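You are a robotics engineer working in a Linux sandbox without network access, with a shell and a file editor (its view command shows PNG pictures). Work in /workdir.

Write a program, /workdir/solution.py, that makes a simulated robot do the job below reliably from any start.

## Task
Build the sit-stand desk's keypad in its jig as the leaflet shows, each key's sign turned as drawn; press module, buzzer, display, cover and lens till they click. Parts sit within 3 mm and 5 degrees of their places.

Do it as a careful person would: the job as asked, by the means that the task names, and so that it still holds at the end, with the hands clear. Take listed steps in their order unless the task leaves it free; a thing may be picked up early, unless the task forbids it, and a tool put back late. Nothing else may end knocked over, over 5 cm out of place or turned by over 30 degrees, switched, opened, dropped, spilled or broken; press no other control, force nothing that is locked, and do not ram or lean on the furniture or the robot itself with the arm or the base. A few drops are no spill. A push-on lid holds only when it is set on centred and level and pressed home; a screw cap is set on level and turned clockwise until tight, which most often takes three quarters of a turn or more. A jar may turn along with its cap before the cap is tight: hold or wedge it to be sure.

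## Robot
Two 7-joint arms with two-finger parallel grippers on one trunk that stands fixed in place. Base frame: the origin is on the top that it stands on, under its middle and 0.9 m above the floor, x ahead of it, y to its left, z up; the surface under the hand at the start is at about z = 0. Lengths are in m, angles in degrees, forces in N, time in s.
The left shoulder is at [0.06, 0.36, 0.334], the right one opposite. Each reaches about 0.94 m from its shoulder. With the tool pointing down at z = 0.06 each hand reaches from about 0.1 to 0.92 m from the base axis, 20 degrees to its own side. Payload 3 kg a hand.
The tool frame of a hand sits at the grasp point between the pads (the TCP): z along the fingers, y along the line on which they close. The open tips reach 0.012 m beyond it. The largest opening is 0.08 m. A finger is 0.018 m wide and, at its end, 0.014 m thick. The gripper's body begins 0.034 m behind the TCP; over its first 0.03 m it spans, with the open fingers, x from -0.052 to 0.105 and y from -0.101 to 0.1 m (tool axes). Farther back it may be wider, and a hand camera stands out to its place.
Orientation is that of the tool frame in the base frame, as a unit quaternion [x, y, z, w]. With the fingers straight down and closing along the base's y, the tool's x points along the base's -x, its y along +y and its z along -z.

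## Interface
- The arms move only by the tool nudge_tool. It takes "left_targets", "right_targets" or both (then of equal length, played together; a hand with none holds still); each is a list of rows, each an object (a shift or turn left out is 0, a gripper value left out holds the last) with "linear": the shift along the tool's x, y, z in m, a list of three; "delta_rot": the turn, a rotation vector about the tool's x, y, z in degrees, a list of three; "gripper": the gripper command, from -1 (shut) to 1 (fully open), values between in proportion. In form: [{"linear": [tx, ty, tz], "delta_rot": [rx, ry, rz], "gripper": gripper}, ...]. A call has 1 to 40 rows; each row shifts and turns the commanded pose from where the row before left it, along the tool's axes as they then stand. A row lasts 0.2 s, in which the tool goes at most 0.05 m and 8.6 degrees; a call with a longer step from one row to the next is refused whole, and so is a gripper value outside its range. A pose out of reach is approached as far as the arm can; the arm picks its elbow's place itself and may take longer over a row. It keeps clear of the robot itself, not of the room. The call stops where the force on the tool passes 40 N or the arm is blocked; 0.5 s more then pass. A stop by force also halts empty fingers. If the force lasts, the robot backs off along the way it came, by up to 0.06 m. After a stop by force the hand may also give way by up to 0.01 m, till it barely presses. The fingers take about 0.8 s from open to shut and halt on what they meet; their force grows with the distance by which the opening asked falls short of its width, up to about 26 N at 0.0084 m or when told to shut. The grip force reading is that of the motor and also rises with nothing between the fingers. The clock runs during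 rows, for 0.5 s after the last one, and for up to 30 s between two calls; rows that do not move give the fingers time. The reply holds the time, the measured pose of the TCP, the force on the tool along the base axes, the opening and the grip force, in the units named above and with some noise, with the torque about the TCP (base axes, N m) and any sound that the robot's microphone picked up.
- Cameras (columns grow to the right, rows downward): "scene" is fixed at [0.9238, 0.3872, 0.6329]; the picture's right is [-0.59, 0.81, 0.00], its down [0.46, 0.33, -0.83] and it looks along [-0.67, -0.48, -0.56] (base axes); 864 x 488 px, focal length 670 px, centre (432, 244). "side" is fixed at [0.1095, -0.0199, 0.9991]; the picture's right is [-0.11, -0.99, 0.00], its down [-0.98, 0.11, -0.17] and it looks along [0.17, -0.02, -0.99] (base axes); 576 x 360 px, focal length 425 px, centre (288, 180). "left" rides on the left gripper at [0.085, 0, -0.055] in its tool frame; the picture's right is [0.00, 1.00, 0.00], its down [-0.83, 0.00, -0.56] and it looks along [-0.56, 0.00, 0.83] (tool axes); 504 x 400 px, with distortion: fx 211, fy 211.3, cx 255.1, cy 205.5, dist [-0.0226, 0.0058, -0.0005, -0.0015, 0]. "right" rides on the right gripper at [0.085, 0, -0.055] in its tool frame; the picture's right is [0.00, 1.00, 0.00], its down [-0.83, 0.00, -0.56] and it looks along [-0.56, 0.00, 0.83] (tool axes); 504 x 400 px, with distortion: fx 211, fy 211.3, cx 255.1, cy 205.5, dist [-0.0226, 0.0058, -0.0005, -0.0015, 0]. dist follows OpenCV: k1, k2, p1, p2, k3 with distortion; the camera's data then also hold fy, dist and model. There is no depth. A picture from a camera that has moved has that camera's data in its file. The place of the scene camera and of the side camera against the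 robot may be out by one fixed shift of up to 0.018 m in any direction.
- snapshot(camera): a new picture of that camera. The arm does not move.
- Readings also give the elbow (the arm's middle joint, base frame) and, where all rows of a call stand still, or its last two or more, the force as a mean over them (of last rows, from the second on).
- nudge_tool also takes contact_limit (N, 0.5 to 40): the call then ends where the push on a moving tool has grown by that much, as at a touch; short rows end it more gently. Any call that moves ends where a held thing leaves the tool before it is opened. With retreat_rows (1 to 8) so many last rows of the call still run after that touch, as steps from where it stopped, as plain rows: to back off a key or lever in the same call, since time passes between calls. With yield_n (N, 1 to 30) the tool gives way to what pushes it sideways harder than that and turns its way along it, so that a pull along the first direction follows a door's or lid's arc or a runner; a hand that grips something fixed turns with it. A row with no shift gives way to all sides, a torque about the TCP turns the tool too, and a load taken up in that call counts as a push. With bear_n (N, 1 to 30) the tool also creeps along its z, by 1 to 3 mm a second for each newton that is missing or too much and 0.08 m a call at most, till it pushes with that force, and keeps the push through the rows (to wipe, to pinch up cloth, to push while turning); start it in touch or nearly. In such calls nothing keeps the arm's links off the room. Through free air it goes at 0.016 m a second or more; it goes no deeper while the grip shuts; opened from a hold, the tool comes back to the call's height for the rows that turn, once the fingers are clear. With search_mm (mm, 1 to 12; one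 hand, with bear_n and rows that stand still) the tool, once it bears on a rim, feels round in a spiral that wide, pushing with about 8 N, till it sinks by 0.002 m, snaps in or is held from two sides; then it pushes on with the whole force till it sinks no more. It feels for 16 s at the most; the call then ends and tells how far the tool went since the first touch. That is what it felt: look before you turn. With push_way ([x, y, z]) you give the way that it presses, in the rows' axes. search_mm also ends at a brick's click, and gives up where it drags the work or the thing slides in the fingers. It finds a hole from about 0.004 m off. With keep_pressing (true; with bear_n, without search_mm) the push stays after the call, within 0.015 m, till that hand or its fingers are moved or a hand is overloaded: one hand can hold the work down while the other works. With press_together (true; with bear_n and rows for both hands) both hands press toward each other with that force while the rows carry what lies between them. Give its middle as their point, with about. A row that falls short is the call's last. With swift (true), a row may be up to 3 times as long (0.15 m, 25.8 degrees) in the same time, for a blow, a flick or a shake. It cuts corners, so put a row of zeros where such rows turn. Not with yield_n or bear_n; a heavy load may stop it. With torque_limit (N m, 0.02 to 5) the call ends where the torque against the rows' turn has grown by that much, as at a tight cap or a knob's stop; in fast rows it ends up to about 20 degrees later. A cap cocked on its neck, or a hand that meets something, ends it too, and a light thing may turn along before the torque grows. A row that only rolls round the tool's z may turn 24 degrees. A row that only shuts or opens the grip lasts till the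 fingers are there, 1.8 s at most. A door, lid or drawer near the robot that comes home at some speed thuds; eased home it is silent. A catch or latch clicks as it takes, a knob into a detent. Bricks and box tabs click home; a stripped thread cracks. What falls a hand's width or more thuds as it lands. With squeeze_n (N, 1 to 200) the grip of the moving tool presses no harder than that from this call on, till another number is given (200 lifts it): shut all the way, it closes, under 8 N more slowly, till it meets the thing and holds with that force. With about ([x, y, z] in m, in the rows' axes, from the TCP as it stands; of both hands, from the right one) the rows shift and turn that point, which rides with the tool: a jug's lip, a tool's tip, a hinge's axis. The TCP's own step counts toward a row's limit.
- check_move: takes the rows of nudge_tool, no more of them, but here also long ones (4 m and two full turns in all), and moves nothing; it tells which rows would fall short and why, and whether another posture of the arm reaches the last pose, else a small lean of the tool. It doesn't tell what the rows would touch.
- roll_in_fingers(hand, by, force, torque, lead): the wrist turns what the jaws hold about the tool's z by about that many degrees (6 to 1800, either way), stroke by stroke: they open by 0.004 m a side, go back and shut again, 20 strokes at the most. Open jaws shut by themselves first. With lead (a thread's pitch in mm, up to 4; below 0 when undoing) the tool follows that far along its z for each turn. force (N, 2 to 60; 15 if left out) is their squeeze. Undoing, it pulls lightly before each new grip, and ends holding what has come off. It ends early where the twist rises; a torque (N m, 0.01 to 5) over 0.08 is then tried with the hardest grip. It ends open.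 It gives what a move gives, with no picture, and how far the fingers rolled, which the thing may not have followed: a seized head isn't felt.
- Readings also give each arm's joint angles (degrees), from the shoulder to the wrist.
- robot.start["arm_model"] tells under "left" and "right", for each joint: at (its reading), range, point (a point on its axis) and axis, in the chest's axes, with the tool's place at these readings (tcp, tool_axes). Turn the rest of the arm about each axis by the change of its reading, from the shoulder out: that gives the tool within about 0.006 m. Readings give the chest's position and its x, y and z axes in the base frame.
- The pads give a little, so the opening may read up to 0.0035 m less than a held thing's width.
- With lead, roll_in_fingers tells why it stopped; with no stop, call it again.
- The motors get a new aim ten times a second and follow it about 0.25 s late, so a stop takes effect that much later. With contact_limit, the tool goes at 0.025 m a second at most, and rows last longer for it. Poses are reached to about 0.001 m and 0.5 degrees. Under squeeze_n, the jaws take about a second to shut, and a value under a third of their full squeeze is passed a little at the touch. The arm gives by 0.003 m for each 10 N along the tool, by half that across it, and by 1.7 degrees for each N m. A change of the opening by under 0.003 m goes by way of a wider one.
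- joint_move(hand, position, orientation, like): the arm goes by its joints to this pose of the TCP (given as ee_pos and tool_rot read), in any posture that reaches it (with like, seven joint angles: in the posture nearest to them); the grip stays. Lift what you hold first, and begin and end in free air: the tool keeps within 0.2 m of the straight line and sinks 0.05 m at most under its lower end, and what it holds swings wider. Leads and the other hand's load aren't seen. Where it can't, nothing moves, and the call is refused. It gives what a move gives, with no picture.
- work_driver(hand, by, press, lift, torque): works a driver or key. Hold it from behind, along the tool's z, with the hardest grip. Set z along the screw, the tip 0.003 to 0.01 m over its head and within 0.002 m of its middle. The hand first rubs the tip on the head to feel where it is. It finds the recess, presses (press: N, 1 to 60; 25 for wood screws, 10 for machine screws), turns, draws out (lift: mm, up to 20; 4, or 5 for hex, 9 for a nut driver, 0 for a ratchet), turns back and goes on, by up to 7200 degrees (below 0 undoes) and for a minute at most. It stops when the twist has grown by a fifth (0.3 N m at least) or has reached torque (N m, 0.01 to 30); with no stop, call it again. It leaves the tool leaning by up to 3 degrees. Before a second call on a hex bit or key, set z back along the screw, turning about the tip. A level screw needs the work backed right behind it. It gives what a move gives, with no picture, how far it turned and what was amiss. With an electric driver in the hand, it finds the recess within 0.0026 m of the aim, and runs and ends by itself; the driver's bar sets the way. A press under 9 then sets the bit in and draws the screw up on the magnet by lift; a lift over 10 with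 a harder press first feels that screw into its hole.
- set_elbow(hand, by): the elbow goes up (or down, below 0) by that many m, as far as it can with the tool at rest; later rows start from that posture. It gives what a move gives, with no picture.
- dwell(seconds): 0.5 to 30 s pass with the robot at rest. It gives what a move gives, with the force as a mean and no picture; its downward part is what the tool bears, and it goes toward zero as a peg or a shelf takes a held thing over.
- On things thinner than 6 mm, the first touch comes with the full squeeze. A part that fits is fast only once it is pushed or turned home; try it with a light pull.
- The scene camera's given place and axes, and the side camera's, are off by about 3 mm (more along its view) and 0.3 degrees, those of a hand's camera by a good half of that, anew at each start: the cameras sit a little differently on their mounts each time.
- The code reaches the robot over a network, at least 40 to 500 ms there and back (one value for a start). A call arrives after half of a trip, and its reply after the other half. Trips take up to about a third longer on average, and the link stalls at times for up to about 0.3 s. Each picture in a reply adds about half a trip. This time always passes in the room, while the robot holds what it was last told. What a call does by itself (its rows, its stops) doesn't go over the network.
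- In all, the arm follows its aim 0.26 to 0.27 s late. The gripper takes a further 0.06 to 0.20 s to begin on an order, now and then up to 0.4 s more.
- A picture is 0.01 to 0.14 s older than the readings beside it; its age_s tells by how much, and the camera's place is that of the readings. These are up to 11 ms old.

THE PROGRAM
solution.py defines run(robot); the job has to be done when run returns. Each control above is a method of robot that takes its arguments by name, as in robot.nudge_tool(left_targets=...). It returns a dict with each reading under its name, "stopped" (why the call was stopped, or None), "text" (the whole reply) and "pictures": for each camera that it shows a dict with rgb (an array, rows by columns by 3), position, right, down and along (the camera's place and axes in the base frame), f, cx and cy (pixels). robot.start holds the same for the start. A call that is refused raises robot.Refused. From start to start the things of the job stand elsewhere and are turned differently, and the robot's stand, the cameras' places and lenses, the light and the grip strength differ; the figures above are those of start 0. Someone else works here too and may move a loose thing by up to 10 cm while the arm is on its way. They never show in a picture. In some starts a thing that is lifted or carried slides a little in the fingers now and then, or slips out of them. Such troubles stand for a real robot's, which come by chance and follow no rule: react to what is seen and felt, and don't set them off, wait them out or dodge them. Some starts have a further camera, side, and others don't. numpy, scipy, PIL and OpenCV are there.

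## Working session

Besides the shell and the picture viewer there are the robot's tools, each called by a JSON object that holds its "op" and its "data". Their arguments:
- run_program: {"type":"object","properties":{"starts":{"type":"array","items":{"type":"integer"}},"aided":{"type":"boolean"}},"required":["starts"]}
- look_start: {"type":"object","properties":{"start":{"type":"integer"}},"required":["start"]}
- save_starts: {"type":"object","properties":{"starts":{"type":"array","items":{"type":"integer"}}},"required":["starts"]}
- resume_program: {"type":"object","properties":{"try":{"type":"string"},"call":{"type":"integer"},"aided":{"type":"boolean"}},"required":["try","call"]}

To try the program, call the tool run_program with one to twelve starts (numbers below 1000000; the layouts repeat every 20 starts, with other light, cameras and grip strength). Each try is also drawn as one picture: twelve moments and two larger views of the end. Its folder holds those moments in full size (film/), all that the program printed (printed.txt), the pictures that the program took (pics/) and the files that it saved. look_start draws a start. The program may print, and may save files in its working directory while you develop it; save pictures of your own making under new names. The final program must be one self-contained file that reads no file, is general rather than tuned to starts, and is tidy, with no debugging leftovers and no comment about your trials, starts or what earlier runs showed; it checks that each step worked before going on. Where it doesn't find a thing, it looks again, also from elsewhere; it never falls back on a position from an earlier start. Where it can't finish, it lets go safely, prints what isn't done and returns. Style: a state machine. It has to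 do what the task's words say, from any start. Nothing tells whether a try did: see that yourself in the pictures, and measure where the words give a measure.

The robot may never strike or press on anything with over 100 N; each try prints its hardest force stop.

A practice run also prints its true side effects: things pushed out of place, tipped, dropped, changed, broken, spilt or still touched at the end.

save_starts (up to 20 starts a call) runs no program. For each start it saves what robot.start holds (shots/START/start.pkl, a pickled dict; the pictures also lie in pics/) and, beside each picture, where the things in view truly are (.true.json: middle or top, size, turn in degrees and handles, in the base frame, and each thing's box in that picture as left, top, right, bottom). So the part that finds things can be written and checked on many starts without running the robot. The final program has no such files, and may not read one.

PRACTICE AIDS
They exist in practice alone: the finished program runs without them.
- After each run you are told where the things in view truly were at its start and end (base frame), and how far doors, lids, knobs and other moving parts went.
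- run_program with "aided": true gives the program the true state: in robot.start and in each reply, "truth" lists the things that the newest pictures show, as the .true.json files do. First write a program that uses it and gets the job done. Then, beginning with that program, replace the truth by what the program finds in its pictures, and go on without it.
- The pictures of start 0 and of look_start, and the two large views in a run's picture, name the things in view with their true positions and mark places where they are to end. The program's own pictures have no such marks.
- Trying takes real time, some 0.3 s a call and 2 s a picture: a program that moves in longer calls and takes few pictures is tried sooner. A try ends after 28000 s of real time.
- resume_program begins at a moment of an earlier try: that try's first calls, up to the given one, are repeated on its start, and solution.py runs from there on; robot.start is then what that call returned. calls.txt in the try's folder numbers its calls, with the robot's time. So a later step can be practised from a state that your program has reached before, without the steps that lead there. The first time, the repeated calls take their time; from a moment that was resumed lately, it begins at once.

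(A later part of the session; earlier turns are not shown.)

```bash
cd /workdir && cat src/f_arm.py src/b_shapes.py
```

```text
# ---------------------------------------------------------------- arms

DOWN = np.diag([-1.0, 1.0, -1.0])
GIVE = 0.3 * MM         # of the arm, along the tool, for each newton
WRIST_BACK, WRIST_ASIDE = 0.21, 0.088       # where the wrist lies from the TCP
FOLDED, STRETCHED = 0.215, 0.8              # how near to the shoulder and how far from it the wrist gets
ROOMY = 0.35                                # how far from the base the wrist turns freely
EASY_POSTURE = [0, -10, 0, 140, 0, 50, 0]


class Trouble(Exception):
    """A step did not go as planned; the job takes it up again."""


def tool_pose(position, yaw, pitch=0.0):
    """The tool pointing down; a pitch above zero lifts the camera's side."""
    return make_pose(position, turn(Z, yaw) @ turn(Y, pitch) @ DOWN)


def looking_at(point, yaw, pitch, distance):
    """The tool pose from which the hand's camera looks straight at a point."""
    tool = tool_pose(NEITHER, yaw, pitch)
    return shifted(tool, point - apply(tool @ CAMERA, distance * Z))


def backed_off(tool, distance):
    return shifted(tool, -distance * tool[:3, 2])


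class Arm:
    """One arm: keeps track of its commanded pose and turns poses into rows."""

    def __init__(self, robot, side):
        self.robot, self.side = robot, side
        self.sign = 1 if side == 'left' else -1
        start = robot.start
        self.shoulder = np.array(start['chest position']) + start['arm_model'][side]['point'][0]
        self.bases = self.shoulder[:2] * [[1, 1], [1, -1]]
        self.rest = tool_pose((0.3, 0.62 * self.sign, 0.2), 0)
        self.mount = Mount()
        self.clicks = 0
        self.read(start)
        self.aim, self.width = self.pose, self.opening

    def read(self, reply):
        self.stopped = reply.get('stopped') or ''
        self.pose = make_pose(reply[self.side + '_ee_pos'],
                              Rotation.from_quat(reply[self.side + '_tool_rot']).as_matrix())
        self.opening = reply[self.side + '_opening']
        self.force = np.array(reply[self.side + '_force'])
        self.joints = reply[self.side + '_joint angles']
        self.clicks += sum(str(reply.get('heard')).count(sound) for sound in ('snap', 'click'))

    @property
    def resting(self):
        return gap_between(self.pose, self.rest)[0] < 0.03

    @property
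    def wound_up(self):
        """Whether the upper arm or the forearm is rolled so far round that little is in reach."""
        return max(abs(self.joints[2]), abs(self.joints[4])) > 110

    def wrist(self, pose):
        """A pose as yaw, lean and twist; the yaw is counted the way that the wrist can get there."""
        lean = swing(-Z, pose[:3, 2])
        yaw = yaw_of(make_pose(rotation=turn(-lean) @ pose[:3, :3] @ DOWN))
        reach = pose[:3, 3] - self.shoulder
        middle = np.degrees(np.arctan2(reach[1], reach[0])) - 45 * self.sign
        return middle + wrap(yaw - middle), lean, abs(wrap(yaw - middle))

    def effort(self, pose):
        """How awkward it is for the arm to work at a pose and to rise from it; beyond 10 it is not worth trying."""
        reach = apply(pose, -WRIST_BACK * Z) - self.shoulder
        risen = reach + Z * np.clip(-reach[2], 0, 0.05)

        def passes(post):
            along = np.clip((post - self.bases[0]) @ reach[:2] / (reach[:2] @ reach[:2]), 0, 1)
            return np.linalg.norm(self.bases[0] + along * reach[:2] - post)

        fold = (risen @ risen + WRIST_ASIDE ** 2 - FOLDED ** 2) / (
            2 * WRIST_ASIDE * np.sqrt(risen @ risen - (risen @ pose[:3, 2]) ** 2 + 1e-9))
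        if fold < 0.5 or np.linalg.norm(reach) > STRETCHED or passes(MAST[1].pose[:2, 3]) < 0.1:
            return np.inf
        tightness = (max(0, 1.1 - fold) / 0.18, max(0, 0.195 - passes(self.bases[1])) / 0.018)
        return (np.square(tightness).sum() + (self.wrist(pose)[2] / 150) ** 4
                + ((np.linalg.norm(reach[:2]) - 0.44) / 0.3) ** 2)

    def crowding(self, pose, opening):
        """A cost like the effort, for a hand that comes near the base of either arm."""
        base = self.bases[np.linalg.norm(self.bases - pose[:2, 3], axis=1).argmin()]
        if np.linalg.norm(pose[:2, 3] - base) > 0.26:
            return 0.0
        points, least = keep_offs(round(opening / MM))
        room = (np.linalg.norm(apply(pose, points)[:, :2] - base, axis=1) - least).min()
        return (max(0, 6 * MM - room) / (3 * MM)) ** 2

    def strain(self, pose, opening):
        return self.effort(pose) + self.crowding(pose, opening)

    def roomy(self, pose):
        """The pose, moved so far from the arm's own base that the hand is free to rise and to turn."""
        away = (apply(pose, -WRIST_BACK * Z) - self.shoulder) * [1, 1, 0]
        return shifted(pose, unit(away) * max(0, ROOMY - np.linalg.norm(away)))

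    def course(self, start, goal):
        """Points from start to goal: a straight line, bent where it comes near the arm's own base."""
        points = np.linspace(start, goal, 41) - self.shoulder
        radii = np.hypot(points[:, 0], points[:, 1])
        points[:, :2] *= np.maximum(1, min(ROOMY, radii[0], radii[-1]) / radii)[:, None]
        return points + self.shoulder

    def path(self, start, goals, step, turn_step=7.5):
        poses = []
        for goal in goals:
            (yaw0, lean0, _), (yaw1, lean1, _) = self.wrist(start), self.wrist(goal)
            distance, angle = gap_between(start, goal)
            if angle < 30 and distance < 0.1:
                yaw1 = yaw0 + wrap(yaw1 - yaw0)
            course = self.course(start[:3, 3], goal[:3, 3])
            length = 40 * np.linalg.norm(np.diff(course, axis=0), axis=1).max()
            sweep = abs(yaw1 - yaw0) + np.linalg.norm(lean1 - lean0)
            count = max(1, int(np.ceil(max(length / step, sweep / turn_step) - 1e-6)))
            for t in np.arange(1, count + 1) / count:
                rotation = turn(lean0 + t * (lean1 - lean0)) @ turn(Z, yaw0 + t * (yaw1 - yaw0)) @ DOWN
                poses.append(make_pose([np.interp(40 * t, np.arange(41), c) for c in course.T], rotation))
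            start = goal
        return poses

    @staticmethod
    def rows(start, poses):
        steps = [inverse(a) @ b for a, b in zip([start] + poses, poses)]
        return [{'linear': s[:3, 3].tolist(), 'delta_rot': turn_of(s[:3, :3]).tolist()} for s in steps]

    def send(self, rows, end, **options):
        """Runs rows that should end at a pose. Tells whether they did."""
        reply = self.robot.nudge_tool(**{self.side + '_targets': rows}, **options)
        self.read(reply)
        distance, angle = gap_between(self.pose, end)
        self.aim = end if not self.stopped and distance < 3 * MM and angle < 1 else self.pose
        return not self.stopped and distance < 12 * MM and angle < 4

    def move(self, *goals, step=0.04, **options):
        poses = self.path(self.aim, goals, step)
        for first in range(0, len(poses), 40):
            piece = poses[first:first + 40]
            if not self.send(self.rows(self.aim, piece), piece[-1], **options):
                return False
        return True

    def can_reach(self, *goals):
        paths = (self.path(self.aim, goals, 0.04 * scale, 7.5 * scale) for scale in (1, 2, 4, 8))
        rows = self.rows(self.aim, next(poses for poses in paths if len(poses) <= 40))
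        try:
            reply = self.robot.check_move(**{self.side + '_targets': rows})
        except self.robot.Refused:
            return False
        return 'short' not in reply['text']

    def move_by_joints(self, goal):
        """Goes to a pose in free air, into an easy posture."""
        orientation = Rotation.from_matrix(goal[:3, :3]).as_quat().tolist()
        try:
            self.read(self.robot.set_elbow(hand=self.side, by=0.3))
            self.read(self.robot.joint_move(hand=self.side, position=goal[:3, 3].tolist(),
                                            orientation=orientation, like=EASY_POSTURE))
        except self.robot.Refused as refusal:
            print(f'The {self.side} arm keeps its posture: {refusal}')
        self.aim = self.pose

    def settle(self, goal, gains=(0.7, 0.45, 0.3)):
        """Brings the tool onto a goal close by. It lands with some scatter, so the corrections fade."""
        for gain in gains:
            miss = goal[:3, 3] - self.pose[:3, 3]
            twist = turn_of(goal[:3, :3] @ self.pose[:3, :3].T)
            self.move(make_pose(self.aim[:3, 3] + gain * miss, turn(gain * twist) @ self.aim[:3, :3]))

    def feel(self, shift, limit=3, step=2 * MM):
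        """Shifts the tool slowly. Tells whether it got there without a touch."""
        return self.move(shifted(self.aim, shift), step=step, contact_limit=limit)

    def bear(self, force, shifts=(NEITHER,) * 8, **options):
        """Pushes along the fingers with a force while the tool shifts, then eases off where it has got to."""
        self.send([{'linear': (shift @ self.aim[:3, :3]).tolist()} for shift in shifts], self.aim,
                  bear_n=force, **options)
        if not self.stopped:
            push = max(0.0, -self.force @ self.pose[:3, 2])
            self.send([{'linear': [0, 0, -GIVE * push]}], self.pose)

    def wiggle(self, centre, radius):
        """Bears lightly on the work and circles round a place, so that a part on a rim drops in."""
        circle = [centre + radius * turn(Z, angle) @ X for angle in range(0, 361, 30)]
        self.bear(3, np.diff([self.pose[:3, 3], *[centre] * 3, *circle, *[centre] * 3], axis=0) * [1, 1, 0])

    def set_width(self, width):
        self.width = float(np.clip(width, 0, FULL_OPENING))
        self.send([{'gripper': 2 * self.width / FULL_OPENING - 1}, {}, {}], self.aim)

    def grip(self):
        """Closes the fingers gently on a thing, and then with the full squeeze."""
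        self.send([{'gripper': -1}], self.aim, squeeze_n=6)
        self.send([{'gripper': -1}, {}], self.aim, squeeze_n=200)

    def look(self):
        picture = self.robot.snapshot(camera=self.side)['pictures'][self.side]
        return View(picture, self.pose, self.width, self.mount)


# ---------------------------------------------------------------- the parts and the leaflet's steps

class Shape:
    """A rigid thing as a camera sees it: points along its edges, and the solids that hide them.

    Measures are given in mm. An edge point shows when either of its two normals faces the camera.
    """

    def __init__(self, spacing):
        self.spacing = spacing
        self.edges = np.zeros((0, 4, 3))
        self.blocks = []

    def add(self, points, tangents, first, second):
        rows = np.stack(np.broadcast_arrays(np.asarray(points) * MM, tangents, first, second), 1)
        self.edges = np.concatenate([self.edges, rows])
        return self

    def line(self, a, b, first=Z, second=Z):
        a, b = np.array(a, float), np.array(b, float)
        count = max(1, int(np.linalg.norm(b - a) / self.spacing))
        along = (np.arange(count)[:, None] + 1) / (count + 1)
        return self.add(a + (b - a) * along, unit(b - a), first, second)

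    def polygon(self, corners, z):
        for a, b in zip(corners, corners[1:] + corners[:1]):
            self.line((*a, z), (*b, z))
        return self

    def rect(self, x, y, length, width, z, face=Z, wall=0):
        """A level rectangle. It shows with its face, or with its wall (1 outer, -1 inner)."""
        centre, half = np.array([x, y, z], float), np.array([length, width, 0]) / 2
        for out, along in ((X, Y), (Y, X), (-X, Y), (-Y, X)):
            middle = centre + out * half
            self.line(middle - along * half, middle + along * half, face, wall * out)
        return self

    def circle(self, x, y, radius, z, face=Z, wall=0):
        angles = np.linspace(0, 2 * np.pi, max(10, int(6.3 * radius / self.spacing)), endpoint=False)
        out = np.c_[np.cos(angles), np.sin(angles), 0 * angles]
        return self.add([x, y, z] + radius * out, np.cross(Z, out), face, wall * out)

    def solid(self, length, width, low, high, round=False, at=(0, 0)):
        self.blocks.append(Block.of((at[0] - length / 2, at[0] + length / 2),
                                    (at[1] - width / 2, at[1] + width / 2), (low, high), round))
        return self

    def box(self, length, width, low, high, foot=True):
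        self.rect(0, 0, length, width, high, Z, 1).solid(length, width, low, high)
        if foot:
            self.rect(0, 0, length, width, low, -Z, 1)
        if high - low > 3:
            for i, j in itertools.product((-1, 1), repeat=2):
                corner = (i * length / 2, j * width / 2)
                self.line((*corner, low), (*corner, high), i * X, j * Y)
        return self

    def drum(self, radius, low, high, foot=True):
        self.circle(0, 0, radius, high, Z, 1).solid(2 * radius, 2 * radius, low, high, round=True)
        return self.circle(0, 0, radius, low, -Z, 1) if foot else self

    @cached_property
    def skin(self):
        return np.concatenate([block.skin(max(2 * MM, block.half.max() / 8)) for block in self.blocks])

    @cached_property
    def centre(self):
        return (self.skin.min(0) + self.skin.max(0)) / 2

    @cached_property
    def size(self):
        return np.ptp(self.skin, axis=0)

    def blocks_at(self, pose, grow=0.0):
        return [block.at(pose, grow) for block in self.blocks]

    def turned(self, pose, rotation):
        """The pose after a turn about the shape's centre, given in the shape's own axes."""
        return pose @ make_pose(self.centre - rotation @ self.centre, rotation)

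    def resting(self, place, rotation, level):
        """The pose in which the shape rests on a level, with its centre over a place."""
        position = np.r_[place[:2], 0] - rotation @ self.centre
        position[2] = level - (self.skin @ rotation[2]).min()
        return make_pose(position, rotation)

    def seen_from(self, eye):
        """The edge points that show from an eye in the shape's own frame, and their tangents."""
        to_eye = unit(eye - self.edges[:, 0])
        facing = np.einsum('nij,nj->ni', self.edges[:, 2:], to_eye).max(1) > 0.15
        points, tangents = self.edges[facing, 0], self.edges[facing, 1]
        for block in self.blocks:
            way, radius = eye - block.pose[:3, 3], block.half[0]
            if block.round and block.half[2] > 2 * MM and np.hypot(*way[:2]) > 0.4 * np.linalg.norm(way):
                angles = np.arctan2(way[1], way[0]) + np.array([-1, 1]) * np.arccos(radius / np.hypot(*way[:2]))
                sides = [[radius * np.cos(a), radius * np.sin(a), z * block.half[2]]
                         for a in angles for z in np.linspace(-0.7, 0.7, 5)]
                points = np.r_[points, apply(block.pose, sides)]
                tangents = np.r_[tangents, np.tile(Z, (len(sides), 1))]
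        shown = np.ones(len(points), bool)
        for block in self.blocks:
            shown &= ~block.at(np.eye(4), -0.3 * MM).hides(points, eye)
        return points[shown], tangents[shown]


# Places on the keypad in mm: x runs from the display's end to the keys' end, y to the rear.
KEYS_X = (-22, 12, 46, 80)
PINS = ((-5, 18.5), (63, -18.5))
DISPLAY_AT, MODULE_AT, BUZZER_AT, FRAME_AT = (-68, 10.4), (-89, -14.4), (-57, -14.4), (29, 0)
NEITHER = np.zeros(3)


def jig_shape():
    """The wooden jig with the keypad's shell in it; its origin is level with the wood's top."""
    shape = Shape(5).solid(227.2, 75.2, -7, 0).rect(0, 0, 211.2, 59.2, 0)
    shape.rect(0, 0, 227.2, 75.2, 0, NEITHER, -1).rect(0, 0, 227.2, 75.2, 0, NEITHER, 1)
    for pin in PINS:
        shape.solid(4, 4, 0, 8, round=True, at=pin)
    return shape


def board_shape():
    shape = Shape(2.5).solid(202, 50, 0, 1.6).rect(0, 0, 201.6, 49.8, 1.6, NEITHER, -1)
    for x in KEYS_X:
        shape.circle(x, 0, 10.56, 3.7, NEITHER, -1).circle(x, 0, 8.44, 3.7, NEITHER, 1).circle(x, 0, 6.1, 1.9)
    shape.circle(*BUZZER_AT, 8.0, 3.7, NEITHER, -1).circle(*BUZZER_AT, 6.3, 3.7, NEITHER, 1)
    for x, y in PINS:
        shape.circle(x, y, 2.6, 1.6)
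    return shape


def frame_shape():
    shape = Shape(3).box(134.8, 46, 0, 10.5)
    for z, face in ((10.5, Z), (0, -Z)):
        for x in KEYS_X:
            shape.rect(x - FRAME_AT[0], 0, 26.75, 26.75, z, face)
        for x, y in PINS:
            shape.circle(x - FRAME_AT[0], y, 2.5, z, face)
    return shape


def cover_shape():
    shape = Shape(3).box(209.7, 58, 0, 13.7).rect(*DISPLAY_AT, 43.8, 22.2, 13.7)
    for x in KEYS_X:
        shape.rect(x, 0, 23.7, 23.7, 13.7)
    return shape


def key_shape(sign, head=None):
    shape = Shape(1.6).box(21.6, 21.6, 4.1, 15.6, foot=False).box(26.1, 26.1, 0, 4.1)
    shape.rect(0, 0, 18, 18, 0, -Z).polygon(sign, 15.6)
    return shape.circle(*head, 15.6) if head else shape


@dataclass(eq=False)
class Kind:
    """A kind of part. The fingers hold it by the first solid of its shape."""
    name: str
    shape: Shape
    colour: tuple           # logarithms of red / green, blue / green and brightness, against the table
    tips: float = 0         # mm from the part's bottom up to the fingertips
    period: int = 360       # degrees after which it is the same again; 0 if it is round

    @property
    def body(self):
        return self.shape.blocks[0]

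    @cached_property
    def sides(self):
        """Points over the faces that the pads may touch."""
        return self.body.skin(max(0.8 * MM, self.body.half.max() / 25))

    @property
    def small(self):
        return self.shape.size[0] < 0.06


GREY = (-0.09, 0.14)
MAT_COLOUR = (-0.31, 0.38, -0.5)
JIG = Kind('jig', jig_shape(), (*GREY, -0.95))
BOARD = Kind('circuit board', board_shape(), (-0.65, -0.38, -0.75), tips=-1)
MODULE = Kind('radio module', Shape(1.2).box(17.8, 11.8, 0, 8.4).rect(0, 0, 11.9, 9, 9.5).solid(12, 9, 8, 9.5),
              (-0.5, 0.7, -0.6), tips=3.5, period=180)
BUZZER = Kind('buzzer', Shape(1.0).drum(5.7, 0, 9.4).circle(0, 0, 1.2, 9.4), (-0.03, 0.04, -1.3),
              tips=3.5, period=0)
DISPLAY = Kind('display', Shape(2).box(45.8, 23.9, 0, 10).rect(0, 0, 43.5, 21.6, 10), (-0.04, 0.02, -1.0),
               tips=3.5, period=180)
DOME = Kind('key dome', Shape(1.0).drum(7.9, 0, 7.2).drum(5.4, 7.2, 9.6, foot=False), (0.31, -0.28, -0.1),
            tips=3, period=0)
FRAME = Kind('key frame', frame_shape(), (-0.03, 0.03, 0.15), tips=3.5, period=180)
ARROW = Kind('arrow key', key_shape([(0, 6.6), (7.2, -5.6), (-7.2, -5.6)]), (*GREY, -0.55), tips=8)
SIT = Kind('sit key', key_shape([(-3.6, 2.7), (-0.9, 2.7), (-0.9, -1.7), (4.6, -1.9), (4.8, -8.7), (2.1, -8.7),
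                                 (2.1, -4.5), (-3.4, -4.3)], (-2, 6, 2.6)), (-0.6, 0.72, -0.7), tips=8)
STAND = Kind('stand key', key_shape([(-2.9, 3.9), (2.9, 3.9), (2.8, -9.3), (-2.8, -9.3)], (0, 6.9, 2.55)),
             (-0.88, -0.47, -0.8), tips=8)
COVER = Kind('cover', cover_shape(), (*GREY, -0.85), tips=5)
LENS = Kind('lens', Shape(2).box(49.4, 26.6, 2.9, 4.9).solid(43, 21, 0, 2.9), (0.74, -0.04, -1.3),
            tips=1.8, period=180)


@dataclass(eq=False)
class Step:
    """One part's place on the keypad, in mm from the middle of the board's underside."""
    kind: Kind
    at: tuple
    seat: float             # height of the part's bottom when it is home
    entry: float            # how far above that it first meets its guides
    guide: Kind             # the part that it is lined up with
    yaw: float = 0
    clicks: bool = False
    floor: float = 0        # height, over the seat, of what lies under the fingertips

    @property
    def pose(self):
        return flat_pose(np.array([*self.at, self.seat]) * MM, self.yaw)


STEPS = [
    Step(BOARD, (0, 0), 0, 12, JIG, floor=1.3),
    Step(MODULE, MODULE_AT, 1.6, 3, BOARD, clicks=True),
    Step(BUZZER, BUZZER_AT, 1.6, 3, BOARD, clicks=True),
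    Step(DISPLAY, DISPLAY_AT, 1.6, 3, BOARD, clicks=True),
    *[Step(DOME, (x, 0), 1.6, 3, BOARD) for x in KEYS_X],
    Step(FRAME, FRAME_AT, 1.6, 11, BOARD),
    Step(ARROW, (KEYS_X[0], 0), 7.1, 5, FRAME),
    Step(ARROW, (KEYS_X[1], 0), 7.1, 5, FRAME, yaw=180),
    Step(SIT, (KEYS_X[2], 0), 7.1, 5, FRAME),
    Step(STAND, (KEYS_X[3], 0), 7.1, 5, FRAME),
    Step(COVER, (0, 0), 1.6, 10, FRAME, clicks=True),
    Step(LENS, DISPLAY_AT, 12.4, 3, COVER, clicks=True, floor=2.9),
]

# Heights as the arms read them.
TABLE_TOP, MAT_TOP, JIG_TOP, BOARD_SEAT = 0.5 * MM, 9.0 * MM, 16.0 * MM, 15.2 * MM

# The board and the lens are laid out on two risers each.
RISER = 8 * MM
RISERS = {kind: [Block.of((x - 4, x + 4), (-half, half), (-8, 0)) for x in (-apart, apart)]
          for kind, apart, half in ((BOARD, 57, 30), (LENS, 13, 17))}

# A bar between two key holes: its place along the part, and its width.
BARS = {COVER: (-5 * MM, 10.3 * MM), FRAME: (0, 7.25 * MM)}
```

```bash
cd /workdir && cat src/e_bench.py src/g_plan.py
```

```text
# ---------------------------------------------------------------- the work place

TABLE = Block.of((-1000, 2000), (-2000, 2000), (-1000, TABLE_TOP / MM))
MAST = [Block.of((-30, 70), (-50, 50), (0, 50), round=True), Block.of((-5, 45), (-25, 25), (0, 900), round=True),
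        Block.of((0, 90), (-27, 27), (100, 130))]
SURROUNDINGS = [Block.of((-1000, 2000), (side * 610, side * 2000), (0, 100)) for side in (-1, 1)]
HAND = [Block.of((-24, 24), (-102, 102), (-50, -34)), Block.of((-33, 33), (-102, 102), (-110, -50)),
        Block.of((-52, -28), (-18, 18), (-82, -46)), Block.of((30, 112), (-26, 26), (-100, -46)),
        Block.of((-55, 55), (-55, 55), (-260, -100), round=True)]
KEEP_OFF = [97] * 6 + [92, 89, 101, 84, 100]        # mm between a base's axis and each block of fingers and hand
SEARCH_ORDER = [(BOARD, COVER, FRAME), (LENS, DISPLAY, SIT, STAND, DOME), (MODULE, ARROW), (BUZZER,)]
FOUND = 0.47        # the least score at which a thing counts as seen


@cache
def finger_skin(opening_mm):
    return np.concatenate([block.skin(2.5 * MM) for block in finger_blocks(opening_mm * MM)])


@cache
def hand_skin(opening_mm):
    """Points over the fingers and, with a margin, over the rest of the hand."""
    return np.concatenate([finger_skin(opening_mm)] + [block.at(np.eye(4), 1.5 * MM).skin(9 * MM) for block in HAND])


@cache
def keep_offs(opening_mm):
    """Points over the hand, and how far each of them stays from the axis of an arm's base."""
    skins = [block.skin(15 * MM) for block in finger_blocks(opening_mm * MM) + HAND]
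    return np.concatenate(skins), np.repeat(KEEP_OFF, [len(skin) for skin in skins]) * MM


def hand_points(opening, held=None, grip=None):
    points = hand_skin(round(opening / MM))
    return points if held is None else np.r_[points, apply(grip, held.kind.shape.skin)]


def clearance(points, blocks, enough):
    """The least distance between points and blocks, as far as it is less than enough."""
    points = points[np.argsort(points[:, 2])]
    for block in blocks:
        low, high = block.bounds
        near = points[:np.searchsorted(points[:, 2], high[2] + enough)]
        near = near[((near > low - enough) & (near < high + enough)).all(1)]
        if len(near):
            enough = min(enough, block.distance(near).min())
    return enough


def is_clear(points, blocks, margin):
    return clearance(points, blocks, margin) >= margin


class Bench:
    """What is known of the work place."""

    def __init__(self):
        self.mat = self.leaflet = self.jig = None
        self.risers = []
        self.loose = []
        self.built = {}         # for each step that is done, its part
        self.mistaken = []      # things that a closer look did not bear out

    def assembly(self):
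        return [] if self.jig is None else [Thing(JIG, self.jig), *self.built.values()]

    def place_of(self, step):
        """Where a step's part belongs, going by the part that guides it."""
        keypad = self.jig
        for other, thing in self.built.items():
            if thing.kind is step.guide:
                keypad = thing.pose @ inverse(other.pose)
        return flat_pose([*keypad[:2, 3], BOARD_SEAT], yaw_of(keypad)) @ step.pose

    def line_up(self, guide, views, blocks):
        """Measures a guide anew, since the keypad has some play in its jig."""
        for thing in self.built.values():
            if thing.kind is guide:
                others = [block for other in self.built.values() if other is not thing for block in other.blocks(MM)]
                fit = fit_shape(guide.shape, thing.pose, views, (1, 1, 0.05, 0.02, 0.02, 0.3), (3, 2, 1.5), blocks + others)
                if fit.count > 40 and fit.score > 0.55:
                    thing.pose = fit.pose

    def measure_placed(self, step, views):
        """The part of a step as it lies at its place."""
        kind, shape = step.kind, step.kind.shape
        self.line_up(step.guide, views, shape.blocks_at(self.place_of(step), 2 * MM))
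        place = self.place_of(step)
        blocks = [block for other, thing in self.built.items()
                  if other is not step and thing.kind not in (BOARD, COVER) for block in thing.blocks()]

        def fit_from(start):
            return fit_shape(shape, slide(shape, start, views, 2 * MM, blocks).pose, views,
                             (1, 1, 1, 3, 3, 2), (3, 2, 1.5), blocks)

        fit = max((fit_from(shifted(place, rise * MM * Z)) for rise in (0, 2, 4, 6)),
                  key=lambda fit: fit.score - 10 * abs(fit.pose[2, 3] - place[2, 3]))
        turned = [fit_from(shape.turned(fit.pose, rotation)) for rotation in lookalikes(kind)[1:] if rotation[2, 2] > 0]
        fit = max([fit] + [other for other in turned if other.score > fit.score + 0.05], key=lambda fit: fit.score)
        return as_thing(kind, fit, views, blocks, 0.0)

    def record(self, step, pose):
        """Notes a step as done, with its part lying level at its seat."""
        height = self.place_of(step)[2, 3]
        self.built[step] = Thing(step.kind, flat_pose([*pose[:2, 3], height], yaw_of(pose)))

    def offset(self, step, thing):
        """How far a thing is from a step's place: sideways, upward, and its turn or tilt in degrees."""
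        pose = inverse(self.place_of(step)) @ thing.pose
        yaw = wrap(yaw_of(pose), step.kind.period) if step.kind.period else 0
        return np.linalg.norm(pose[:2, 3]), pose[2, 3], max(abs(yaw), tilt_of(pose))

    def is_on_place(self, step, thing):
        """Whether a thing lies over a step's place, if not yet home."""
        return np.less(self.offset(step, thing), (2 * MM, 6 * MM, 20)).all()

    def solids(self, but=None):
        """The blocks of the jig and of all parts."""
        return [block for thing in self.assembly() + self.loose if thing is not but for block in thing.blocks()]

    def fixtures(self):
        """The blocks of all that is not to be moved."""
        standing = [block.at(np.eye(4), 3 * MM) for block in [*MAST, *SURROUNDINGS, self.leaflet] if block]
        built = [block for thing in self.assembly() for block in thing.blocks()]
        return [block for block in [TABLE, self.mat] if block] + self.risers + standing + built

    def obstacles(self, but=None):
        return self.fixtures() + [block for thing in self.loose if thing is not but for block in thing.blocks(MM)]

    def missing(self):
        kinds = [step.kind for step in STEPS if step not in self.built]
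        for thing in self.loose:
            if thing.kind in kinds:
                kinds.remove(thing.kind)
        return kinds

    def beyond_mat(self, place):
        """How far a place lies outside the mat's outline, and the direction away from the mat."""
        distances = self.mat.distance(np.r_[place[:2], -1] + MM * np.array([NEITHER, X, Y]))
        return distances[0], unit(np.r_[distances[1:] - distances[0], 0])

    def supports(self, kind, place, but=None):
        """The levels and slopes on which a thing may rest at a place."""
        radius = kind.shape.size.max() / 2 + 4 * MM
        slopes = (12, 24) if kind.small else (4, 9)
        beyond, outward = self.beyond_mat(place)
        found = []
        if beyond < radius:
            found += [(MAT_TOP, NEITHER)] + [(MAT_TOP + RISER, NEITHER)] * (kind in RISERS)
        if beyond > -radius:
            found.append((TABLE_TOP, NEITHER))
        if abs(beyond) < radius:
            found += [(TABLE_TOP, np.cross(Z, outward) * slope) for slope in slopes]
        tops = {round(block.pose[2, 3] + block.half[2], 3) for block in self.solids(but) + self.risers
                if block.distance(np.r_[place[:2], block.pose[2, 3]][None])[0] < 0.6 * radius}
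        found += [(top, NEITHER) for top in tops]
        if tops:
            found += [(level, axis * slopes[0] * 1.5) for level in (found[0][0], *sorted(tops)[:2])
                      for axis in (X, Y, -X, -Y)]
        return found

    def restings(self, kind, eye, point, rotation, but=None):
        """The poses in which a thing may rest whose top is seen from an eye toward a point."""
        poses = []
        for level, slope in self.supports(kind, point, but):
            leaning = turn(slope) @ rotation
            top = 2 * apply(kind.shape.resting(point, leaning, level), kind.shape.centre)[2] - level
            place = eye + (point - eye) * (eye[2] - top) / (eye[2] - point[2])
            poses.append(kind.shape.resting(place, leaning, level))
        return poses

    def lookalike_risers(self, kind):
        """The wooden risers have much the colour and the width of a dome on its side."""
        return [block.at(np.eye(4), 3 * MM) for block in self.risers if kind is DOME]

    def guesses(self, kind, count, views, top, taken):
        taken = taken + self.lookalike_risers(kind)
        sightings = [sighting for rest in rests_of(kind) for sighting in top.candidates(kind, rest, count, taken)]
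        return [recognise(kind, self.restings(kind, eye, point, rotation), best_views(point, views))
                for eye, point, rotation in sightings if best_views(point, views)]

    def find_jig(self, views):
        """The jig's rough pose, from single pictures, since the cameras are not yet matched to each other."""
        fits = [fit_shape(JIG.shape, make_pose(point, rotation), [view], (4, 4, 3, 0.5, 0.5, 2), (6, 4, 3, 2, 1.5))
                for _, point, rotation in TopView(views, JIG_TOP).candidates(JIG, np.eye(3), 3, [self.leaflet])
                for view in best_views(point, views)]
        best = max(fits, key=lambda fit: fit.evidence, default=None)
        if best is None or best.score < 0.55:
            return None
        return flat_pose([*best.pose[:2, 3], JIG_TOP], -90 + wrap(yaw_of(best.pose) + 90, 180))

    def search(self, views, kinds, on_things=False):
        """Looks for one thing for each entry of kinds, and adds those that it finds."""
        top, kinds = TopView(views, 17 * MM), list(kinds)
        for group in SEARCH_ORDER:
            covered = [thing for thing in self.assembly() + self.loose if not on_things or thing.kind.small]
            taken = [self.leaflet] + [block for thing in covered for block in thing.blocks(-2 * MM * on_things)]
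            guesses = [guess for kind in group if kind in kinds
                       for guess in self.guesses(kind, kinds.count(kind) + 1 + 2 * kind.small, views, top, taken)]
            for guess in sorted(guesses, key=lambda guess: -guess.score):
                others = [thing for thing in self.assembly() + self.loose if thing.kind is not FRAME or not on_things]
                refuted = any(thing.kind is guess.kind and np.linalg.norm(thing.centre - guess.centre) < 8 * MM
                              for thing in self.mistaken)
                if guess.score > FOUND and guess.kind in kinds and not refuted and not any(map(guess.overlaps, others)):
                    kinds.remove(guess.kind)
                    self.add(guess)

    def add(self, thing):
        self.loose.append(thing)
        if thing.kind in RISERS and abs(thing.pose[2, 3] - MAT_TOP - RISER) < 2 * MM and tilt_of(thing.pose) < 2:
            if self.beyond_mat(thing.centre)[0] < 0 and np.linalg.norm(thing.centre - self.jig[:3, 3]) > 0.06:
                self.risers += [block.at(thing.pose) for block in RISERS[thing.kind]]

    def measure(self, thing, views):
        """Measures a loose thing anew from close pictures, or forgets it if they do not show it."""
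        kind, centre = thing.kind, thing.centre
        blocks = self.solids(but=thing)
        upright = [turn(Z, yaw_of(thing.pose))] if tilt_of(thing.pose) < 45 else []
        starts = [thing.pose] + [kind.shape.resting(centre, rotation, level) for rotation in upright
                                 for level, slope in self.supports(kind, centre, thing) if not slope.any()]
        best = recognise(kind, starts, views, blocks, 4 * MM, thing.tint)
        if best.score < 0.6 or tilt_of(best.pose) > 5:
            top = TopView(views, centre[2] + kind.shape.size[2] / 2, centre, kind.shape.size[0] / 2 + 0.03)
            for rest in rests_of(kind):
                for eye, point, rotation in top.candidates(kind, rest, 1, blocks + self.lookalike_risers(kind)):
                    guess = recognise(kind, self.restings(kind, eye, point, rotation, thing), views, blocks, 4 * MM)
                    if guess.score > best.score + 0.03:
                        best = guess
        if best.score > FOUND:
            thing.pose, thing.score, thing.tint = best.pose, best.score, best.tint
        else:
            self.forget(thing)

    def forget(self, thing):
        self.loose.remove(thing)
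        self.mistaken.append(thing)

    def drop_vanished(self, views):
        """Forgets the loose things that the pictures should show and do not."""
        for thing in list(self.loose):
            near = [view for view in best_views(thing.centre, views) if np.linalg.norm(view.eye - thing.centre) < 0.2]
            if near:
                fit = fit_shape(thing.kind.shape, thing.pose, near, (2, 2, 1, 2, 2, 3), blocks=self.solids(but=thing))
                if fit.count > 30 and fit.score < 0.25:
                    self.forget(thing)


# ---------------------------------------------------------------- planning grasps and routes

HOVER = 35 * MM                 # how far from a grasp the hand stops to look
CARRY_HEIGHT = 46 * MM          # of the lowest point of hand and load
LEAST_HEIGHT = 34 * MM          # the same, where the arm has no room to rise
PITCHES = np.arange(-26, 51, 2)
LEANS = (0, -26, -18, -10, 10, 20, 30, 38, 44, 49)
DEPTHS = (6, 8.5, 10, 11.2, 12.2, 13)       # mm from a thing's middle back to the TCP
SLIPS = (0, -15, 15, -30, 30, -45, 45)      # mm by which the pads may sit off a long thing's middle
WIDEST = 0.066
PAD = 9 * MM                    # half the width of a finger


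@dataclass(eq=False)
class Plan:
    arm: Arm
    thing: Thing
    grasp: np.ndarray
    cost: float
    risk: float = 0                     # the share of the cost that comes of a poor hold or a strained arm
    spares: tuple = (14, 7)             # mm by which the fingers may open wider than the thing
    opening: float = 0                  # of the fingers as they come down
    seat: np.ndarray = None             # the thing's pose on the keypad; None if it is only to be laid down better
    seating: np.ndarray = None          # the tool's pose as it puts the thing in
    bar: float = 0                      # the width of a bar by which the thing is taken

    @property
    def tools(self):
        return [self.grasp] if self.seat is None else [self.seating, self.grasp]


def upright_grasp(kind, yaw, slip=0):
    """The tool's pose in the frame of a part that it holds from above, some mm off its middle."""
    return tool_pose((0, 0, kind.tips * MM + TIP), yaw) @ make_pose(slip * MM * X)


def grip_of(thing, tool):
    """The thing's pose in the tool frame once the pads have squared it."""
< truncated lines 288-309 >
... > y.max() - 0.1 * MM].max(), inside[y < y.min() + 0.1 * MM].max())


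def best_pitch(grip):
    """The pitch at which the hand lays a held thing down most nearly upright, and the tilt that remains."""
    ups = np.sin(np.radians(PITCHES)) * grip[0, 2] - np.cos(np.radians(PITCHES)) * grip[2, 2]
    tilts = np.degrees(np.arccos(np.clip(ups, -1, 1)))
    best = (tilts + 0.2 * np.abs(PITCHES)).argmin()
    return PITCHES[best], tilts[best]


def inward(pose):
    """The pose moved to the open middle of the work place."""
    return make_pose((0.37, np.clip(pose[1, 3], -0.2, 0.2), pose[2, 3]), pose[:3, :3])


def closing_lines(thing):
    """The directions along which the fingers can close on a thing, each with a cost."""
    axes = thing.pose[:3, :3].T
    if not thing.kind.body.round:
        exact = [axis for axis, size in zip(axes, thing.kind.shape.size) if size < WIDEST]
    elif abs(axes[2, 2]) > 0.8:
        exact = [turn(axes[2], angle) @ axes[0] for angle in range(0, 180, 15)]
    else:
        exact = [unit(np.cross(Z, axes[2])), axes[2]]
    lines = []
    for line in exact:
        level = unit(line * [1, 1, 0])
        if abs(line[2]) < 0.55:
            lines += [(line, 0.0)] + [(level, 1.0)] * int(abs(line[2]) > 0.1)
            if not thing.kind.body.round or abs(axes[2, 2]) <= 0.8:
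                lines += [(turn(Z, skew) @ level, 4.0) for skew in (-18, 18)]
    return lines


def holds_on(thing):
    """Plain tool poses in which the pads close on a thing, each with a cost."""
    kind = thing.kind
    point = apply(thing.pose, kind.body.pose[:3, 3])
    floor = apply(thing.pose, kind.shape.skin)[:, 2].min() - RISER * (kind in RISERS)
    for (line, cost), sign, pitch in itertools.product(closing_lines(thing), (1, -1), LEANS if kind.small else (0,)):
        across = sign * line
        along = turn(across, pitch) @ unit(across * across[2] - Z)
        front = np.cross(across, along)
        middle = make_pose(point + 0.8 * PAD * front * front[2], np.c_[front, across, along])
        for slip, depth in itertools.product((0,) if kind.small else SLIPS, DEPTHS):
            grasp = middle @ make_pose(np.array([slip, 0, -depth]) * MM)
            if grasp[2, 3] + TIP * along[2] - PAD * abs(front[2]) > floor - 2 * MM:
                yield grasp, cost + abs(pitch) / 60 + depth / 50 + abs(slip) / 30


def rate_hold(kind, grip):
    """The cost of the tilt with which a held thing comes down, and the risk of too small a bite."""
    laying, tilt = best_pitch(grip)
    bite = bite_in(kind, grip) / MM
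    return max(0, tilt - 15) / 5 + abs(laying) / 60, max(0, 3.5 - bite) + 8 * max(0, 1.7 - bite)


class Planner:
    """Finds grasps, places and routes that touch nothing."""

    def __init__(self, bench, arms):
        self.bench, self.arms = bench, arms

    def fits(self, tool, opening, obstacles, held=None, grip=None, margin=0.4 * MM):
        return is_clear(apply(tool, hand_points(opening, held, grip)), obstacles, margin)

    def opening_for(self, plan, obstacles):
        """How far to open the fingers for a plan's grasp; None if there is no room for it."""
        thing, grasp = plan.thing, plan.grasp
        width = plan.bar or width_in(thing.kind, inverse(grasp) @ thing.pose)
        own = [] if plan.bar else thing.blocks()
        for opening in width + np.array(plan.spares) * MM:
            if (opening <= FULL_OPENING and self.fits(grasp, opening, obstacles + own)
                    and self.fits(backed_off(grasp, HOVER), opening, obstacles)):
                closed = plan.bar or width_in(thing.kind, grip_of(thing, grasp))
                if all(self.fits(grasp, less, obstacles) for less in np.linspace(closed, width, 3)):
                    return opening
        return None

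    def detour(self, arm, grasp):
        """The cost of getting to a grasp from where the arm is."""
        distance, angle = gap_between(arm.pose, backed_off(grasp, HOVER))
        if distance < 0.012 and angle < 12:
            return -1.5 + angle / 20
        return 0.5 * distance + angle / 500 + 0.4 * arm.resting

    def has_room(self, step, tool, width):
        """Whether the hand can let a part go at its place."""
        lifted = shifted(tool, Z * MM * max(0, step.floor + 1 - step.kind.tips))
        return 0 < width < WIDEST and self.fits(lifted, width + 6 * MM, self.bench.obstacles())

    def seatings(self, step):
        """The tool poses in which the hand has room to put a part in, by their yaw and slip on the part."""
        kind, place = step.kind, self.bench.place_of(step)
        if any(thing.overlaps(Thing(kind, place)) for thing in self.bench.loose):
            return {}
        grasps = {(yaw, slip): upright_grasp(kind, yaw, slip)
                  for yaw in range(0, 360, 90 if kind.period else 30) for slip in ((0, -3, 3) if kind.small else SLIPS)}
        return {key: place @ grasp for key, grasp in grasps.items()
                if self.has_room(step, place @ grasp, width_in(kind, inverse(grasp)))}

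    def plans(self, step, things):
        """Series of plans that bring a step on, from the plainest to the riskiest."""
        seatings = self.seatings(step)
        direct = self.direct_plans(step, things, seatings)
        yield self.with_room(direct)
        if not seatings:
            place = Thing(step.kind, self.bench.place_of(step))
            things = [thing for thing in self.bench.loose if thing.distance_to(place) < 0.03]
        plain, tight = cache(self.shifting_plans), cache(self.tight_plans)

        def within(risk, make_plans, things, *more):
            return [plan for thing in things for plan in make_plans(thing, *more) if plan.risk < risk]

        for risk in (4, 12):
            if step.kind.small or not seatings or risk > 4:
                yield self.with_room(within(risk, plain, things))
                yield self.with_room(within(risk, tight, things))
            others = self.in_the_way(direct + within(risk, plain, things) + within(risk, tight, things, True))
            yield self.with_room(within(risk, plain, others))
            yield self.with_room(within(risk, tight, others))

    def with_room(self, plans):
        """Those of the plans for whose grasp there is room, the best first."""
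        obstacles = cache(self.bench.obstacles)
        for plan in sorted(plans, key=lambda plan: plan.cost):
            plan.opening = self.opening_for(plan, obstacles(plan.thing))
            if plan.opening:
                yield plan

    def in_the_way(self, plans):
        """The fewest and smallest loose things that have to go before there is room for one of the plans."""
        fixed = self.bench.fixtures()
        hopeful = (plan for plan in sorted(plans, key=lambda plan: plan.cost) if self.opening_for(plan, fixed))
        crowds = [[other for other in self.bench.loose
                   if other is not plan.thing and not self.opening_for(plan, other.blocks(MM))]
                  for plan in itertools.islice(hopeful, 30)]
        return min(filter(None, crowds), key=lambda crowd: sum(other.kind.shape.size[0] for other in crowd), default=[])

    def direct_plans(self, step, things, seatings):
        """Plans in which the hand takes a part and puts it straight in.

        Where room is short, the hand grips a little higher or off the middle, or sets down aside of a long part.
        """
        kind, plans = step.kind, []
        offsets = [np.array([0, aside, -lift]) for aside in ((0,) if kind.small else (0, -7, 7, -11, 11))
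                   for lift in (0, 0.8, 1.6)]
        for arm in self.arms:
            efforts = {key: arm.effort(tool) + 0.5 * (key[0] % 180 != 0) for key, tool in seatings.items()}
            easiest = sorted((key for key in efforts if efforts[key] < 10), key=efforts.get)
            for thing, yaw, slip in itertools.product([thing for thing in things if tilt_of(thing.pose) < 35],
                                                      range(0, 360, 90 if kind.period else 15),
                                                      {slip for _, slip in easiest}):
                grasp = thing.pose @ upright_grasp(kind, yaw, slip)
                strain = arm.strain(grasp, kind.shape.size[1] + 10 * MM)
                cost = strain + self.detour(arm, grasp) + abs(slip) / (2.5 if kind.small else 15)
                keys = [key for key in easiest if key[1] == slip and (key[0] - yaw) % (kind.period or 1) == 0]
                plans += [Plan(arm, thing, grasp @ make_pose(offset * MM), cost + efforts[key] + np.abs(offset) @ [0, 0.2, 1],
                               seat=step.pose @ flat_pose(NEITHER, key[0] - yaw), seating=seatings[key])
                          for key in keys[:4] if strain < 4 for offset in offsets]
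        return plans

    def bar_plans(self, thing):
        """Plans in which the fingers reach into two key holes, to shift a long part by the bar between them."""
        if thing.kind not in BARS or tilt_of(thing.pose) > 15:
            return []
        at, width = BARS[thing.kind]
        grasps = [thing.pose @ make_pose(at * X) @ upright_grasp(thing.kind, yaw) for yaw in (90, 270)]
        return [Plan(arm, thing, grasp, arm.effort(grasp) + self.detour(arm, grasp), arm.effort(grasp),
                     spares=(11,), bar=width) for arm in self.arms for grasp in grasps]

    def shifting_plans(self, thing):
        """Plans in which the hand takes a thing any way it can, to lay it down free and more upright."""
        plans = self.bar_plans(thing)
        for grasp, cost in holds_on(thing):
            tilt, risk = rate_hold(thing.kind, grip_of(thing, grasp))
            for arm in self.arms:
                strain = arm.strain(grasp, thing.kind.shape.size[1] + 14 * MM)
                plans.append(Plan(arm, thing, grasp, cost + tilt + risk + strain + self.detour(arm, grasp), risk + strain))
        return plans

    def tight_plans(self, thing, alone=False):
        """Shifting plans for a small thing in a tight spot, or for that spot without the other loose things.

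        From each side, the grasp with the most room is sought. The pads may hold the thing by their rim, and the
        hand may be set aside of it, so that one finger sweeps it to the middle as the fingers close.
        """
        kind, centre = thing.kind, thing.centre
        obstacles = [block for block in (self.bench.fixtures() if alone else self.bench.obstacles(but=thing))
                     if block.distance(centre[None])[0] < 0.18]

        def plans_at(values):
            yaw, pitch, slip, aside, depth, spare = values
            grasp = tool_pose(centre, yaw, pitch) @ make_pose(np.array([slip, aside, -depth]) * MM)
            grip, loose = grip_of(thing, grasp), inverse(grasp) @ thing.pose
            opening, closed = width_in(kind, loose) + spare * MM, width_in(kind, grip)
            points = np.r_[hand_points(opening), finger_skin(round(closed / MM))]
            room = min(clearance(apply(grasp, points), obstacles, 1.5 * MM), FULL_OPENING + 1.5 * MM - opening) / MM
            cost, risk = rate_hold(kind, grip)
            risk += (1.5 - room + 20 * max(0, 0.6 - room) + max(0, 8 - spare) / 3 + abs(aside) / 30
                     + (gap_between(grip, loose)[1] / 15) ** 2 + max(self.arms[0].crowding(grasp, width) for width in (opening, closed)))
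            efforts = [min(arm.effort(grasp), 30) for arm in self.arms]
            return [Plan(arm, thing, grasp, cost / 3 + risk + effort, risk + effort, (spare,))
                    for arm, effort in zip(self.arms, efforts)]

        plans = []
        for yaw in range(0, 360, 60) if kind.small else ():
            ranges = [(yaw, yaw + 60), (-32, 58), (-14, 10), (-33, 33), (4, 15), (3, 10)]
            best = differential_evolution(lambda values: min(plan.cost for plan in plans_at(values)), ranges,
                                          maxiter=40, popsize=7, tol=0, seed=0, polish=False)
            plans += plans_at(best.x)
        for plan in plans:
            plan.cost += self.detour(plan.arm, plan.grasp)
        return plans

    def layings(self, arm, held, grip, opening):
        """Tool poses that lay a held thing down on a free spot of the mat, the best first."""
        bench, shape = self.bench, held.kind.shape
        spots = np.array([[x, y, MAT_TOP + 4 * MM] for x in np.arange(0.22, 0.47, 0.015)
                          for y in np.arange(-0.36, 0.37, 0.02)])
        room = np.min([block.distance(spots) for block in bench.solids() + bench.risers + [bench.leaflet]]
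                      + [-bench.mat.distance(spots - Z) + 0.01], axis=0)
        worth = np.minimum(room, 0.06) - 0.1 * np.abs(spots[:, :2] - (0.36, 0.05 * arm.sign)).sum(1)
        spots = [spots[i] for i in np.argsort(-worth) if room[i] > shape.size[1] / 2 + 0.012]
        things = [block for block in bench.obstacles() if block is not TABLE and block is not bench.mat]
        points = hand_points(opening + 0.01, held, grip)
        for pitch in best_pitch(grip)[0] * np.array([1, 0.8, 0.5]):
            turned = [tool_pose(NEITHER, yaw, pitch) for yaw in range(0, 360, 30 if held.kind.small else 90)]
            turned = [shifted(tool, -np.r_[apply(tool @ grip, shape.centre)[:2], apply(tool, points)[:, 2].min()])
                      for tool in turned]
            for spot in spots:
                tools = [shifted(tool, spot - 4 * MM * Z) for tool in turned]
                tools = [tool for tool in tools if arm.effort(tool) < 2.5
                         and bench.mat.distance(apply(tool @ grip, shape.skin) - Z).max() < -3 * MM
                         and is_clear(apply(tool, points), things, 3 * MM)]
                yield from sorted(tools, key=arm.effort)[:2]

    def is_free_way(self, arm, start, goals, points, margin=4 * MM):
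        obstacles = self.bench.obstacles()
        return all(is_clear(apply(pose, points), obstacles, margin) for pose in arm.path(start, goals, 0.025, 12)[:-1])

    def routes(self, arm, goal, opening, held=None, grip=None):
        """Lists of poses by which the hand gets to a goal, the lowest and shortest first."""
        points = hand_points(opening, held, grip)

        def raised(pose, height):
            return shifted(pose, Z * max(0, height - apply(pose, points)[:, 2].min()))

        for height in CARRY_HEIGHT + np.array([0, 0.03, 0.09]) + 0.02 * (held is not None and not held.kind.small):
            first, last = raised(arm.aim, height), raised(goal, height)
            ways = [[first, *by_way, last]
                    for by_way in ([], [inward(first)], [inward(last)], [inward(first), inward(last)])]
            if not all(np.array_equal(arm.roomy(pose), pose) for pose in (first, last)):
                ways.insert(0, [raised(arm.aim, LEAST_HEIGHT), arm.roomy(first), arm.roomy(last), raised(goal, LEAST_HEIGHT)])
            for way in ways:
                if self.is_free_way(arm, way[0], way[1:], points):
                    yield [*way, goal]
```

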